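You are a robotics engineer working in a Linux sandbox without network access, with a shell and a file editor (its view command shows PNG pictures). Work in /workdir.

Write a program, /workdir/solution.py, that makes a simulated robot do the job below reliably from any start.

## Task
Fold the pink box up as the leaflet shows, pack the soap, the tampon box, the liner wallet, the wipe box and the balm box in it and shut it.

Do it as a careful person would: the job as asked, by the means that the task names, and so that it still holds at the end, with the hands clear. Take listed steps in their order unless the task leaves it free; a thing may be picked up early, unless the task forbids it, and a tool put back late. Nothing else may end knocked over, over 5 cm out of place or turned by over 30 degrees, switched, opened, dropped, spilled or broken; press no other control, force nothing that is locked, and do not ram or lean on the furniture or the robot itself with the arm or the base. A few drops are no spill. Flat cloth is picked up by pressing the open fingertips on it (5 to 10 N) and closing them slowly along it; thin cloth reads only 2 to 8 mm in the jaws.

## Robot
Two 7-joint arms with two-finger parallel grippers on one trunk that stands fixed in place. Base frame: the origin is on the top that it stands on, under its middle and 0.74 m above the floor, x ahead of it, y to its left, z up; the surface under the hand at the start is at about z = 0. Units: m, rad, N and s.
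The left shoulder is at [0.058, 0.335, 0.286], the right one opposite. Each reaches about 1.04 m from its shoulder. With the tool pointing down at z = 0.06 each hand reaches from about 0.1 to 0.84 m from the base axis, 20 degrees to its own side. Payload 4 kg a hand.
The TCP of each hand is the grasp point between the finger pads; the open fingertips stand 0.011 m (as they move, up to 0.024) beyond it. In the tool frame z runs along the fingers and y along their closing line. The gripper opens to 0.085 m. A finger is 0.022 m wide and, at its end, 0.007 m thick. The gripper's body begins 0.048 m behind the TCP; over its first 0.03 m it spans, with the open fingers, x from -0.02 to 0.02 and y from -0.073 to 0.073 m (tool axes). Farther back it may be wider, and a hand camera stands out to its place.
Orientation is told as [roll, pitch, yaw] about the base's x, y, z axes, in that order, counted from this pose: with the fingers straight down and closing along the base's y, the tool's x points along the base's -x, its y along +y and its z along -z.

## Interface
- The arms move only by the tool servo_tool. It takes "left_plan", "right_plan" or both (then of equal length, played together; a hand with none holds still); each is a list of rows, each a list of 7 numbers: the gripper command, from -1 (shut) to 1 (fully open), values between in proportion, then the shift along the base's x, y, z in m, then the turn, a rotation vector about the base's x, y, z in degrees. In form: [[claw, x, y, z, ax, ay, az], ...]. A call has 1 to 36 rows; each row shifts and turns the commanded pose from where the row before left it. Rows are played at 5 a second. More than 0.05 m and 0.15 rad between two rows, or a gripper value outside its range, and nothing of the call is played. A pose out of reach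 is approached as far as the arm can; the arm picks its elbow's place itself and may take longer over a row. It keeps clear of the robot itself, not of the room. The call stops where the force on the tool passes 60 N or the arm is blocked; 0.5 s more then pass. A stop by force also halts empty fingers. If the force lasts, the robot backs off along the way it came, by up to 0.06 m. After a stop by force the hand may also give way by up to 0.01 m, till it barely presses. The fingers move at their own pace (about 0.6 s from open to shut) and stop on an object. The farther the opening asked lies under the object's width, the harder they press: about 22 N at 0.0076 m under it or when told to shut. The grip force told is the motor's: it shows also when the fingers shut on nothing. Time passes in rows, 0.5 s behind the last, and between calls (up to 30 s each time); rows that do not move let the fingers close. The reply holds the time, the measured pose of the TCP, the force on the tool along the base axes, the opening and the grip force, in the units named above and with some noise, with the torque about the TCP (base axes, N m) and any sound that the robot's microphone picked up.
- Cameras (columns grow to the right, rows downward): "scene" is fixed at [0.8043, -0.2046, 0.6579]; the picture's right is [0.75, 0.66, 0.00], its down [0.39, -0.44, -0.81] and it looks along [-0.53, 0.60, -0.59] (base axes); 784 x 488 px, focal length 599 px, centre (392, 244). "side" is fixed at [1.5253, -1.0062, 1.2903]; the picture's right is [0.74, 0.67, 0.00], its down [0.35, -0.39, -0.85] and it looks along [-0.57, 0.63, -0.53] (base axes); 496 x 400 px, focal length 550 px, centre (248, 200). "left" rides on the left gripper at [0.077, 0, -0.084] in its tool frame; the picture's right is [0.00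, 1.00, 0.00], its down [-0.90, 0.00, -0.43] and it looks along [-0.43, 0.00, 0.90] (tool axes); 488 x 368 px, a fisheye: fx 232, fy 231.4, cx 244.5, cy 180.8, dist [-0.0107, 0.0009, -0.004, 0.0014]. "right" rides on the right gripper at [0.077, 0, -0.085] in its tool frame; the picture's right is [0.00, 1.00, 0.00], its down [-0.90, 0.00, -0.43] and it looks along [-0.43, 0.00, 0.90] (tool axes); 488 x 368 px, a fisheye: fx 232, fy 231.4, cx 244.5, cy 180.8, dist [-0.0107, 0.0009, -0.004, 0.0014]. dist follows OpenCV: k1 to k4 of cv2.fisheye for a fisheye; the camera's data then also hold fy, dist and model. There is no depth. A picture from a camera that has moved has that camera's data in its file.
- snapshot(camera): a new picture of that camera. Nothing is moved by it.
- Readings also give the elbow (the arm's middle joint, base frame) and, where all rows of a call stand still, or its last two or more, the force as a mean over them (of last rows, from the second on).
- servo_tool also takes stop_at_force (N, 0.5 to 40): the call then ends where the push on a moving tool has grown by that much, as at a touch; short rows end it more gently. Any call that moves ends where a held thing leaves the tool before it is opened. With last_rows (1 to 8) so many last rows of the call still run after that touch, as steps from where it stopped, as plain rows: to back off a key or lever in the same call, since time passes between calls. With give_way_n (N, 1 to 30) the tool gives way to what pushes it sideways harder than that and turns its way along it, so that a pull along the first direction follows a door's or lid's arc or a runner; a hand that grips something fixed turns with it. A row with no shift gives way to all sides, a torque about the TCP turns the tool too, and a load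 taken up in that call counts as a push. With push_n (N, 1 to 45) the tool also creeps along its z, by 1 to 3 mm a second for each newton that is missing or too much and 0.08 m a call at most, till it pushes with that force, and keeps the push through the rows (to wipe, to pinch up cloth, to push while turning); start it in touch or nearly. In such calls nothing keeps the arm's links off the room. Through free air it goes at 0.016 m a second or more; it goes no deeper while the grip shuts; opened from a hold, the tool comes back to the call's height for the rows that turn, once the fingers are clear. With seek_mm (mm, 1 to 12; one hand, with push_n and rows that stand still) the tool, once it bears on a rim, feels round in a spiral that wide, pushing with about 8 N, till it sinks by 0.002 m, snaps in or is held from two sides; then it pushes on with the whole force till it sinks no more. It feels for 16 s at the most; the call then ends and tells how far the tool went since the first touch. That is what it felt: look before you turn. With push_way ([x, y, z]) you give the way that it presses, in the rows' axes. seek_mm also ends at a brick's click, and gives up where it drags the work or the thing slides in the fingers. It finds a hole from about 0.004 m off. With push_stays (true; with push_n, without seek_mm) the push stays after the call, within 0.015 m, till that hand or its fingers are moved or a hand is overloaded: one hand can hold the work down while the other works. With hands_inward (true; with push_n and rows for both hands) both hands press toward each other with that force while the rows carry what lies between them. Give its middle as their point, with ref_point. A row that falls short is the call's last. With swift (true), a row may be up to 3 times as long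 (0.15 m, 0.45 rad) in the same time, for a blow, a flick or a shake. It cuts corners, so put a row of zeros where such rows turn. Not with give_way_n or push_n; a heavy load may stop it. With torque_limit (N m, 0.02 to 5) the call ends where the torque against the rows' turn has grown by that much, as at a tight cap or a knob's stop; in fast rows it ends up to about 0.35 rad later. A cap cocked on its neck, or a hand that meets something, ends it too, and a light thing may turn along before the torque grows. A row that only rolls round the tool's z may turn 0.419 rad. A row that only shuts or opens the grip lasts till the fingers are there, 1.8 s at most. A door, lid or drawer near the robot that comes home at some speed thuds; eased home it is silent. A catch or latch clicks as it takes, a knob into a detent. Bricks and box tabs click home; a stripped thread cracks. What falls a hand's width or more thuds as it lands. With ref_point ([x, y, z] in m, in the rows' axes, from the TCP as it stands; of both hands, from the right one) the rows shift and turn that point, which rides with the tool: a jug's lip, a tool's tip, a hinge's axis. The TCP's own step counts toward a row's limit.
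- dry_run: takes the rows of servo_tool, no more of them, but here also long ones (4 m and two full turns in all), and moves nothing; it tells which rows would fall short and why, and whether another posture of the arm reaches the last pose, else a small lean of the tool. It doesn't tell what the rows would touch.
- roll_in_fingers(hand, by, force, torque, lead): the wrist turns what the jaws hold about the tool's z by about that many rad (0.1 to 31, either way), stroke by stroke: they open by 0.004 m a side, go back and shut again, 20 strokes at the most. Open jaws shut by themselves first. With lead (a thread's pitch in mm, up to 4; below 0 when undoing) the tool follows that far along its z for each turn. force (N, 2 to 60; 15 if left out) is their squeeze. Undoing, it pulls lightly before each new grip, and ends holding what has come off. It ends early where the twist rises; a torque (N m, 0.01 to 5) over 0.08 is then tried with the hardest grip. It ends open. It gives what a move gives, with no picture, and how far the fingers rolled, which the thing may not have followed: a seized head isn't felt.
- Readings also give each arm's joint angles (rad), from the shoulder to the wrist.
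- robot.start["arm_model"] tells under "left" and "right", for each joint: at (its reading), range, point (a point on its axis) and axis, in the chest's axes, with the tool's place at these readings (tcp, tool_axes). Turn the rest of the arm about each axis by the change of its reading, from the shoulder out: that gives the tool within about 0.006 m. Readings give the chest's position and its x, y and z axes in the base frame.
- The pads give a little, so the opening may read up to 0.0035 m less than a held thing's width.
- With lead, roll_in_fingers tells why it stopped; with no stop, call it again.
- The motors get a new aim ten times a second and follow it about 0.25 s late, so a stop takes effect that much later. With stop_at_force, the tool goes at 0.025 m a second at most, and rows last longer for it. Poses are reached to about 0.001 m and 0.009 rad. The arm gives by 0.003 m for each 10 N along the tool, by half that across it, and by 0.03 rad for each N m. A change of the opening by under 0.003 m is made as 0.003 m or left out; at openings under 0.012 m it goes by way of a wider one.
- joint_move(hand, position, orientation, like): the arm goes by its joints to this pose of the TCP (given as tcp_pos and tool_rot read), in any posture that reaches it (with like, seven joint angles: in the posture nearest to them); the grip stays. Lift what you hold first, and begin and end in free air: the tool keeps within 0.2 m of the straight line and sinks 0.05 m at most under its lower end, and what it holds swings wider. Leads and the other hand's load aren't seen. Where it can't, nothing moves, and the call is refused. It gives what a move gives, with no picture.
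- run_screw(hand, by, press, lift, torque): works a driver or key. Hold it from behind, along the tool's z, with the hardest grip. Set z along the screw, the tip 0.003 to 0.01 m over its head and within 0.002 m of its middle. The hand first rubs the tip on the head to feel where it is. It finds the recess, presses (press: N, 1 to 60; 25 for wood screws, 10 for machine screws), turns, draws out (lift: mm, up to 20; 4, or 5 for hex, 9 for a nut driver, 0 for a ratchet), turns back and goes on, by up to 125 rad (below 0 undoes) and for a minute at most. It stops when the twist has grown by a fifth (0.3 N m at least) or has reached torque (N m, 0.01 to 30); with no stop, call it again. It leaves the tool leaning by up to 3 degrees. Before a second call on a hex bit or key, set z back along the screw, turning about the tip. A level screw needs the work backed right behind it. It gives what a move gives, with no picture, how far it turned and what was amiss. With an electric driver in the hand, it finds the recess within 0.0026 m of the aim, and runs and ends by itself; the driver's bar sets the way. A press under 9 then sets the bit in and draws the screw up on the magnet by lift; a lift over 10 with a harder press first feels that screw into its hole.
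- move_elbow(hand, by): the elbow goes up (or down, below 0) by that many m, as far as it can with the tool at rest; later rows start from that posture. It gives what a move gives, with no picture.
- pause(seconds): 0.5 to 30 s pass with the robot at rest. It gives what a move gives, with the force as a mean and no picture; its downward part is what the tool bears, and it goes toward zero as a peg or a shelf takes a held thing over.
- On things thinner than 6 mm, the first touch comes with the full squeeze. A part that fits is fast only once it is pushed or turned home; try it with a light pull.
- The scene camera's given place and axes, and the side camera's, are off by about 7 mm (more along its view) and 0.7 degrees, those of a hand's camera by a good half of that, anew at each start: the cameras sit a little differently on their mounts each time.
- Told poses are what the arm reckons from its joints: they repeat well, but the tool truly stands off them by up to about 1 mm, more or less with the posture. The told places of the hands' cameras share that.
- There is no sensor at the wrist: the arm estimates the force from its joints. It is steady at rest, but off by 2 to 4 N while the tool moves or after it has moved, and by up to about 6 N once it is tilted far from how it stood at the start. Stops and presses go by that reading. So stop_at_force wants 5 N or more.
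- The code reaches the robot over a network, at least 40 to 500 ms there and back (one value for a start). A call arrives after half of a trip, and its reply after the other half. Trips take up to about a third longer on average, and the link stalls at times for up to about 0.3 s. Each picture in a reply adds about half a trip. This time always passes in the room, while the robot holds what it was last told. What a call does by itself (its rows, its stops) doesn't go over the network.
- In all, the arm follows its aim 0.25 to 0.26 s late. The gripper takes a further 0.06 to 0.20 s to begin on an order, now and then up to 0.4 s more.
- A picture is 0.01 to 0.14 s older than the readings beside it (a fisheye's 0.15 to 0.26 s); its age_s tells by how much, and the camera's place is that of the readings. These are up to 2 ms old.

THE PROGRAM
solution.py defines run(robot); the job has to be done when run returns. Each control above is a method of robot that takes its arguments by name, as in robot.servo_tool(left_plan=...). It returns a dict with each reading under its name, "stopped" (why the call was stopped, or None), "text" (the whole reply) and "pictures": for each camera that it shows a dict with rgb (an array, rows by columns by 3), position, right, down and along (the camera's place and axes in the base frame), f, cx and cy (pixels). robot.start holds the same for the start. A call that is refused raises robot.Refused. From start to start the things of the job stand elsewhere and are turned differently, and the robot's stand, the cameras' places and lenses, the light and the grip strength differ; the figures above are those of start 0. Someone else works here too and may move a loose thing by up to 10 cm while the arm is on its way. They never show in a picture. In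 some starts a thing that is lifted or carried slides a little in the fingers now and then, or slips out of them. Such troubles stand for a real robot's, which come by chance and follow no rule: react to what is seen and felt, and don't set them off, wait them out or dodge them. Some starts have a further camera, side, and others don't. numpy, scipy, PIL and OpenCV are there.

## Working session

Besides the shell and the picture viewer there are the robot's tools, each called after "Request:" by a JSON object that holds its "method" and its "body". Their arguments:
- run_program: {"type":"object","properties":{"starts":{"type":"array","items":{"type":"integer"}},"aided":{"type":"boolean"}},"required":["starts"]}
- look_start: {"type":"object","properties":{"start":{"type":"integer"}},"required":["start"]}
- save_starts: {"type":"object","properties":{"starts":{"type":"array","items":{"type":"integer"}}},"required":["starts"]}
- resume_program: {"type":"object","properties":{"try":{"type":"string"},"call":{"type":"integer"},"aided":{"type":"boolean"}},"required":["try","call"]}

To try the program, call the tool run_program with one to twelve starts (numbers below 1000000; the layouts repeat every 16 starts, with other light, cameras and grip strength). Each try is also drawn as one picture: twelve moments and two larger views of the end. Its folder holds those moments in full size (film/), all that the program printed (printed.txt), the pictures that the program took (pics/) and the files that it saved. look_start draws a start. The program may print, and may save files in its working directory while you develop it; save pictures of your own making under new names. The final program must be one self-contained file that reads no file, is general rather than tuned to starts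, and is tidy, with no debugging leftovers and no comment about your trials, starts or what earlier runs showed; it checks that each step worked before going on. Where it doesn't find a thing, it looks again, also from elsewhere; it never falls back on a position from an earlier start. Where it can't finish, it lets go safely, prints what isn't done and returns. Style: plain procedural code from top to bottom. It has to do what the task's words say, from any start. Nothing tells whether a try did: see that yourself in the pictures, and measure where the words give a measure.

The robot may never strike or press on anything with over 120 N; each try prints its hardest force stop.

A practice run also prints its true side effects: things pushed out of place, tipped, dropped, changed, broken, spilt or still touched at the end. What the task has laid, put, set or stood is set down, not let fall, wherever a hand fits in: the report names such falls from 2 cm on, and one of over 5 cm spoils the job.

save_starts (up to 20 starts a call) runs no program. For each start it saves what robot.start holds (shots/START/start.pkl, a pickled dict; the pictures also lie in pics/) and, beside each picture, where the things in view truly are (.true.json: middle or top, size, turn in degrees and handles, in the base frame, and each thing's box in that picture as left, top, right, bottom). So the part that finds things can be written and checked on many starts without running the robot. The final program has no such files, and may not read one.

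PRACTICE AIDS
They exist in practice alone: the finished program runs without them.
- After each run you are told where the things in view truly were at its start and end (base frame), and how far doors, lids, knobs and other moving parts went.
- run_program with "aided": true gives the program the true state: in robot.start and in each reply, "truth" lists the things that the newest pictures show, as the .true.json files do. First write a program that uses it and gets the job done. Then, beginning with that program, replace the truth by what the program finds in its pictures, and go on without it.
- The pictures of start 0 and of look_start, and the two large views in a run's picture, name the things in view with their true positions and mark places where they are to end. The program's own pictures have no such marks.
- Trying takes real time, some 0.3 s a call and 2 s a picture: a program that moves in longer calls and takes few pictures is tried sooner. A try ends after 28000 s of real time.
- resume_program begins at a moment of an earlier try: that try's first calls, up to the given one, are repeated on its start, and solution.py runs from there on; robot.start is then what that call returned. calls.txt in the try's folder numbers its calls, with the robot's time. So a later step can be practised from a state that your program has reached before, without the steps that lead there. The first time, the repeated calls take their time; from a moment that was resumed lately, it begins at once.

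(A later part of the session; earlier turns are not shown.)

```bash
cd /workdir && cat dev/dbg.py dev/build.py dev/rec.py dev/fine.py; cat dev/lg.sh; ls dev; ls tries | tail -20
```

```text
# ======== debug wrapper (dev only)
import pickle as _pk, sys as _sys, time as _time, traceback as _tb
_D={'T':{},'seen':[],'n':0,'last':{}}
def _log(*a):
    with open('log.txt','a') as f: print(*a,file=f)
_AB={'left side':('LS',('side',-1)),'right side':('RS',('side',1)),'left front ear':('LFE',('front ear',-1)),'right front ear':('RFE',('front ear',1)),'left back ear':('LBE',('back ear',-1)),'right back ear':('RBE',('back ear',1)),'front wall':('FW','front wall'),'wall top':('WT','wall top'),'inner wall':('IW','inner wall'),'back wall':('BW','back wall'),'lid':('LID','lid'),'left lid wing':('LW',('wing',-1)),'right lid wing':('RW',('wing',1)),'lid flap':('FL','flap')}
_SH={k:a for a,k in _AB.values()}
def _truebox():
    b=_D['T']['pink box']; c=np.array(b['centre'])*1000; yaw=b['yaw']; ex=toward(yaw); ey=toward(yaw+90); num=0; den=1e4
    for n in _D['seen']:
        t=_D['T'][n]
        for k in ('centre','pivot'):
            if n[9:] in ['front wall','wall top','inner wall','back wall','lid','lid flap']: d=np.array(t[k][:2])*1000-c[:2]; num+=-(d@ex)*(d@ey); den+=(d@ey)**2
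            if n[9:] in ['left side','right side']: d=np.array(t[k][:2])*1000-c[:2]; num+=(d@ex)*(d@ey); den+=(d@ex)**2
    return c,yaw+np.degrees(num/den),b['tilt']
def _boxs(always=False):
    s=''
    if 'pink box' in _D['seen'] and 'box' in state:
        c,yaw,t=_truebox(); d=to_box(c[:2]); dy=wrap(yaw-state['box']['yaw'])
        if always or max(*abs(d),abs(c[2]-1.5),abs(dy)*2,t)>2.5: s+=' box(%.0f %.0f y%.1f%s)'%(*d,dy,' t%.0f'%t if t>1 else '')
    for n,(a,_) in _AB.items():
        if 'pink box '+n in _D['seen']:
            v=_D['T']['pink box '+n]['now']
            if abs(v-_D['last'].get(a,0))>=2: s+=' %s=%.0f'%(a,v); _D['last'][a]=v
    return s
def _who():
    f=_sys._getframe(1); L=[]
    while f: L.append(f.f_code.co_name); f=f.f_back
    return [n for n in L if n[0] not in '_<' and n not in('play','move','snapshot','picture','servo_tool','pause','locate','find_thing')][0]
class _Rob:
    def __init__(s,r): s.r=r; s.start=r.start; s.Refused=r.Refused; s._take(r.start)
    def _take(s,r):
        _D['seen']=[]
        for t in r.get('truth') or []: _D['T'][t['name']]=t; _D['seen'].append(t['name'])
        with open('rec.pkl','ab') as f: _pk.dump(dict({k:v for k,v in r.items() if k not in('pictures','text','arm_model')},n=_D['n'],who=_who(),st={k:state.get(k) for k in('aim','pose','box','shoulder')}),f)
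        if r.get('heard'): _log('  heard',r['heard'])
        if r.get('stopped'): _log('  STOP',r['stopped'][:110])
        for l in r['text'].split('\n'):
            if 'out of reach' in l: _log('  REACH',l[:20],l[58:170])
        return r
    def snapshot(s,**k): _D['n']+=1; return s._take(s.r.snapshot(**k))
    def pause(s,**k): _D['n']+=1; return s._take(s.r.pause(**k))
    def servo_tool(s,**k):
        _D['n']+=1; r=s._take(s.r.servo_tool(**k)); state['reply']=r; t=''
        if 'box' in state:
            for h in HANDS:
                p=1000*reading(h,'tcp_pos'); R=Rotation.from_euler('xyz',reading(h,'tool_rot')).as_matrix()@TOOL_DOWN; p=p+R[:,2]*tip_length(min(85,gap(h))); f=reading(h,'ft_force')
                if p[2]<70 or np.linalg.norm(f)>8 or r.get('stopped') or 1<gap(h)<12: t+=' %s(%.0f %.0f %.0f|%.0f %.0f %.0f|w%.0f)'%(NAME[h][0].upper(),*to_box(p[:2]),p[2],*turned(f[:2],-frame_yaw()),f[2],gap(h))
        t+=_boxs()
        if t: _log(('[%d|%.0f] %s%s'%(_D['n'],r['time_s'],_who(),t)).replace('-0 ','0 ').replace('-0|','0|'))
        return r
_locate,_find=locate,find_thing
def _keep(view):
    with open('views.pkl','ab') as f: _pk.dump(dict(n=_D['n'],who=_who(),view={k:(cv2.imencode('.png',v)[1] if k=='rgb' else v) for k,v in view.items() if k not in('masks','glare','hidden')},st={k:state.get(k) for k in('box','mount','grey','things')},T=_D['T'],seen=_D['seen']),f)
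_snap=snapshot
def snapshot(hand):
    v=_snap(hand); _keep(v); return v
def locate(view,folds):
    ok=_locate(view,folds); b=state['box']
    _log(('  see %s m%.2f (%.0f %.0f %.1f) '%(ok,b['match'],b['x'],b['y'],b['yaw'])+' '.join('%s~%.0f'%(_SH.get(k,k),b[k]) for k in folds)+_boxs(True)).replace('-0 ','0 ')); return ok
def find_thing(views,name,*a,**k):
    t=_find(views,name,*a,**k); s='  %s %s: '%(_who(),name[:4])
    if t:
        s+='(%.0f %.0f %.0f) h%d m%.2f'%(t['x'],t['y'],t['yaw'],t['size'][2],t['match'])
        if name in _D['T']: u=_D['T'][name]; s+=' err(%.0f %.0f %.0f) z%.0f'%(t['x']-1000*u['centre'][0],t['y']-1000*u['centre'][1],wrap(t['yaw']-u['yaw']-90*(name[0]=='t'),180),1000*u['centre'][2])
    if _who()!='clear_work_area' or t: _log(s.replace('-0 ','0 '))
    return t
def _wrapstep(i,f):
    def _g():
        play(); _log('== %d %s call %d t %.0f cpu %.0f'%(i,f.__name__,_D['n'],state['reply']['time_s'],_time.process_time()))
        _pk.dump((_D['n'],{k:v for k,v in state.items() if k not in('robot','reply')}),open('stage%d.pkl'%i,'wb'))
        if i>=globals().get('_END',99): raise RuntimeError('dev end')
        try: f()
        except Exception as e: _log('FAIL',repr(e) if isinstance(e,RuntimeError) else _tb.format_exc()); raise
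        if i==0: _log('  blank m%.2f'%state['box']['match'],_boxs(True),'grip',reading(1,'grip_force'))
        if i==len(_ALL)-1: _log('DONE')
    return _g
_ALL=[(t,_wrapstep(i,f)) for i,(t,f) in enumerate(STEPS)]
_run,_wake=run,wake_up
def wake_up(robot):
    if '_RES' not in globals(): return _wake(robot)
    _D['n'],st=_pk.loads(_RES); state.update(st,robot=robot); wait(.5)
def run(robot):
    STEPS[:]=_ALL[globals().get('_FROM',0):]; r=_Rob(robot); _run(r)
    if '_ELBOW' in globals():
        for h in HANDS: r._take(robot.move_elbow(hand=NAME[h],by=0.2))
#!/usr/bin/env python3
# build.py [dbg] [end=N] [from=TRY:STAGE] [extra.py]
import sys,glob,pickle
s=''.join(open(f).read() for f in sorted(glob.glob('/workdir/src/*.py')))
o=dict(a.split('=') for a in sys.argv[1:] if '=' in a)
if len(sys.argv)>1: s+=open('/workdir/dev/dbg.py').read()
if 'end' in o: s+='_END=%s\n'%o['end']
if 'from' in o:
    t,k=o['from'].split(':'); d=glob.glob('/workdir/runs/'+t+'*')[0]; b=open(d+'/stage%s.pkl'%k,'rb').read(); s+='_FROM=%s\n_RES=%r\n'%(k,b); print(d,'call',pickle.loads(b)[0])
for a in sys.argv[1:]:
    if a.endswith('.py'): s+=open(a).read()
compile(s,'s','exec'); open('/workdir/solution.py','w').write(s)
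import pickle,glob,numpy as np,cv2
def load(run,name='rec'):
    f=open(glob.glob('/workdir/runs/'+run)[0]+'/'+name+'.pkl','rb'); L=[]
    try:
        while 1: L.append(pickle.load(f))
    except EOFError: return L
def prog():
    g={}; exec(compile(''.join(open(f).read() for f in sorted(glob.glob('/workdir/src/*.py'))),'prog','exec'),g); return g
def view(g,v):
    g['state'].update(v['st']); return g['segment'](dict(v['view'],rgb=cv2.imdecode(v['view']['rgb'],1)))
def swivel(r,h):
    n={1:'left',-1:'right'}[h]; from scipy.spatial.transform import Rotation as R
    A=R.from_euler('xyz',r[n+'_tool_rot']).as_matrix(); s=r['st']['shoulder'][h]; w=1e3*np.array(r[n+'_tcp_pos'])+A[:,2]*312-s; e=1e3*np.array(r[n+'_elbow'])-s
    u=w/np.linalg.norm(w); side=np.cross([0,0,1],u); side/=np.linalg.norm(side); up=np.cross(u,side); return np.degrees(np.arctan2(e@side,e@up))
_move=move
def move(hand,path,other=None,speed=220):
    if _sys._getframe(1).f_code.co_name not in _FINE: return _move(hand,path,other,speed)
    P=np.atleast_2d(np.array(path,float))
    if other is None and speed<=170:
        for i,p in enumerate(P):
            _move(hand,p,None,speed)
            if i==len(P)-1 or abs(P[i+1]-p).max()>0: play()
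    else: _move(hand,path,other,speed); play()
_FINE=('tuck_lid','swing_lid')
#!/bin/bash
# last n runs' logs
for d in $(ls -d /workdir/runs/*/ | sort -V | tail -${1:-1}); do echo "== $d"; cat $d/log.txt; done
build.py
cam.py
crop.py
dbg.py
e0.py
e1.py
e2.py
e3.py
e4.py
e5.py
e6.py
fine.py
lg.sh
lib.py
mk.sh
mont.py
rec.py
rs.py
s1.py
s2.py
s3.py
s3_ok026.py
sim.py
sim2.py
tk.py
tuck.pyls: cannot access 'tries': No such file or directory
```

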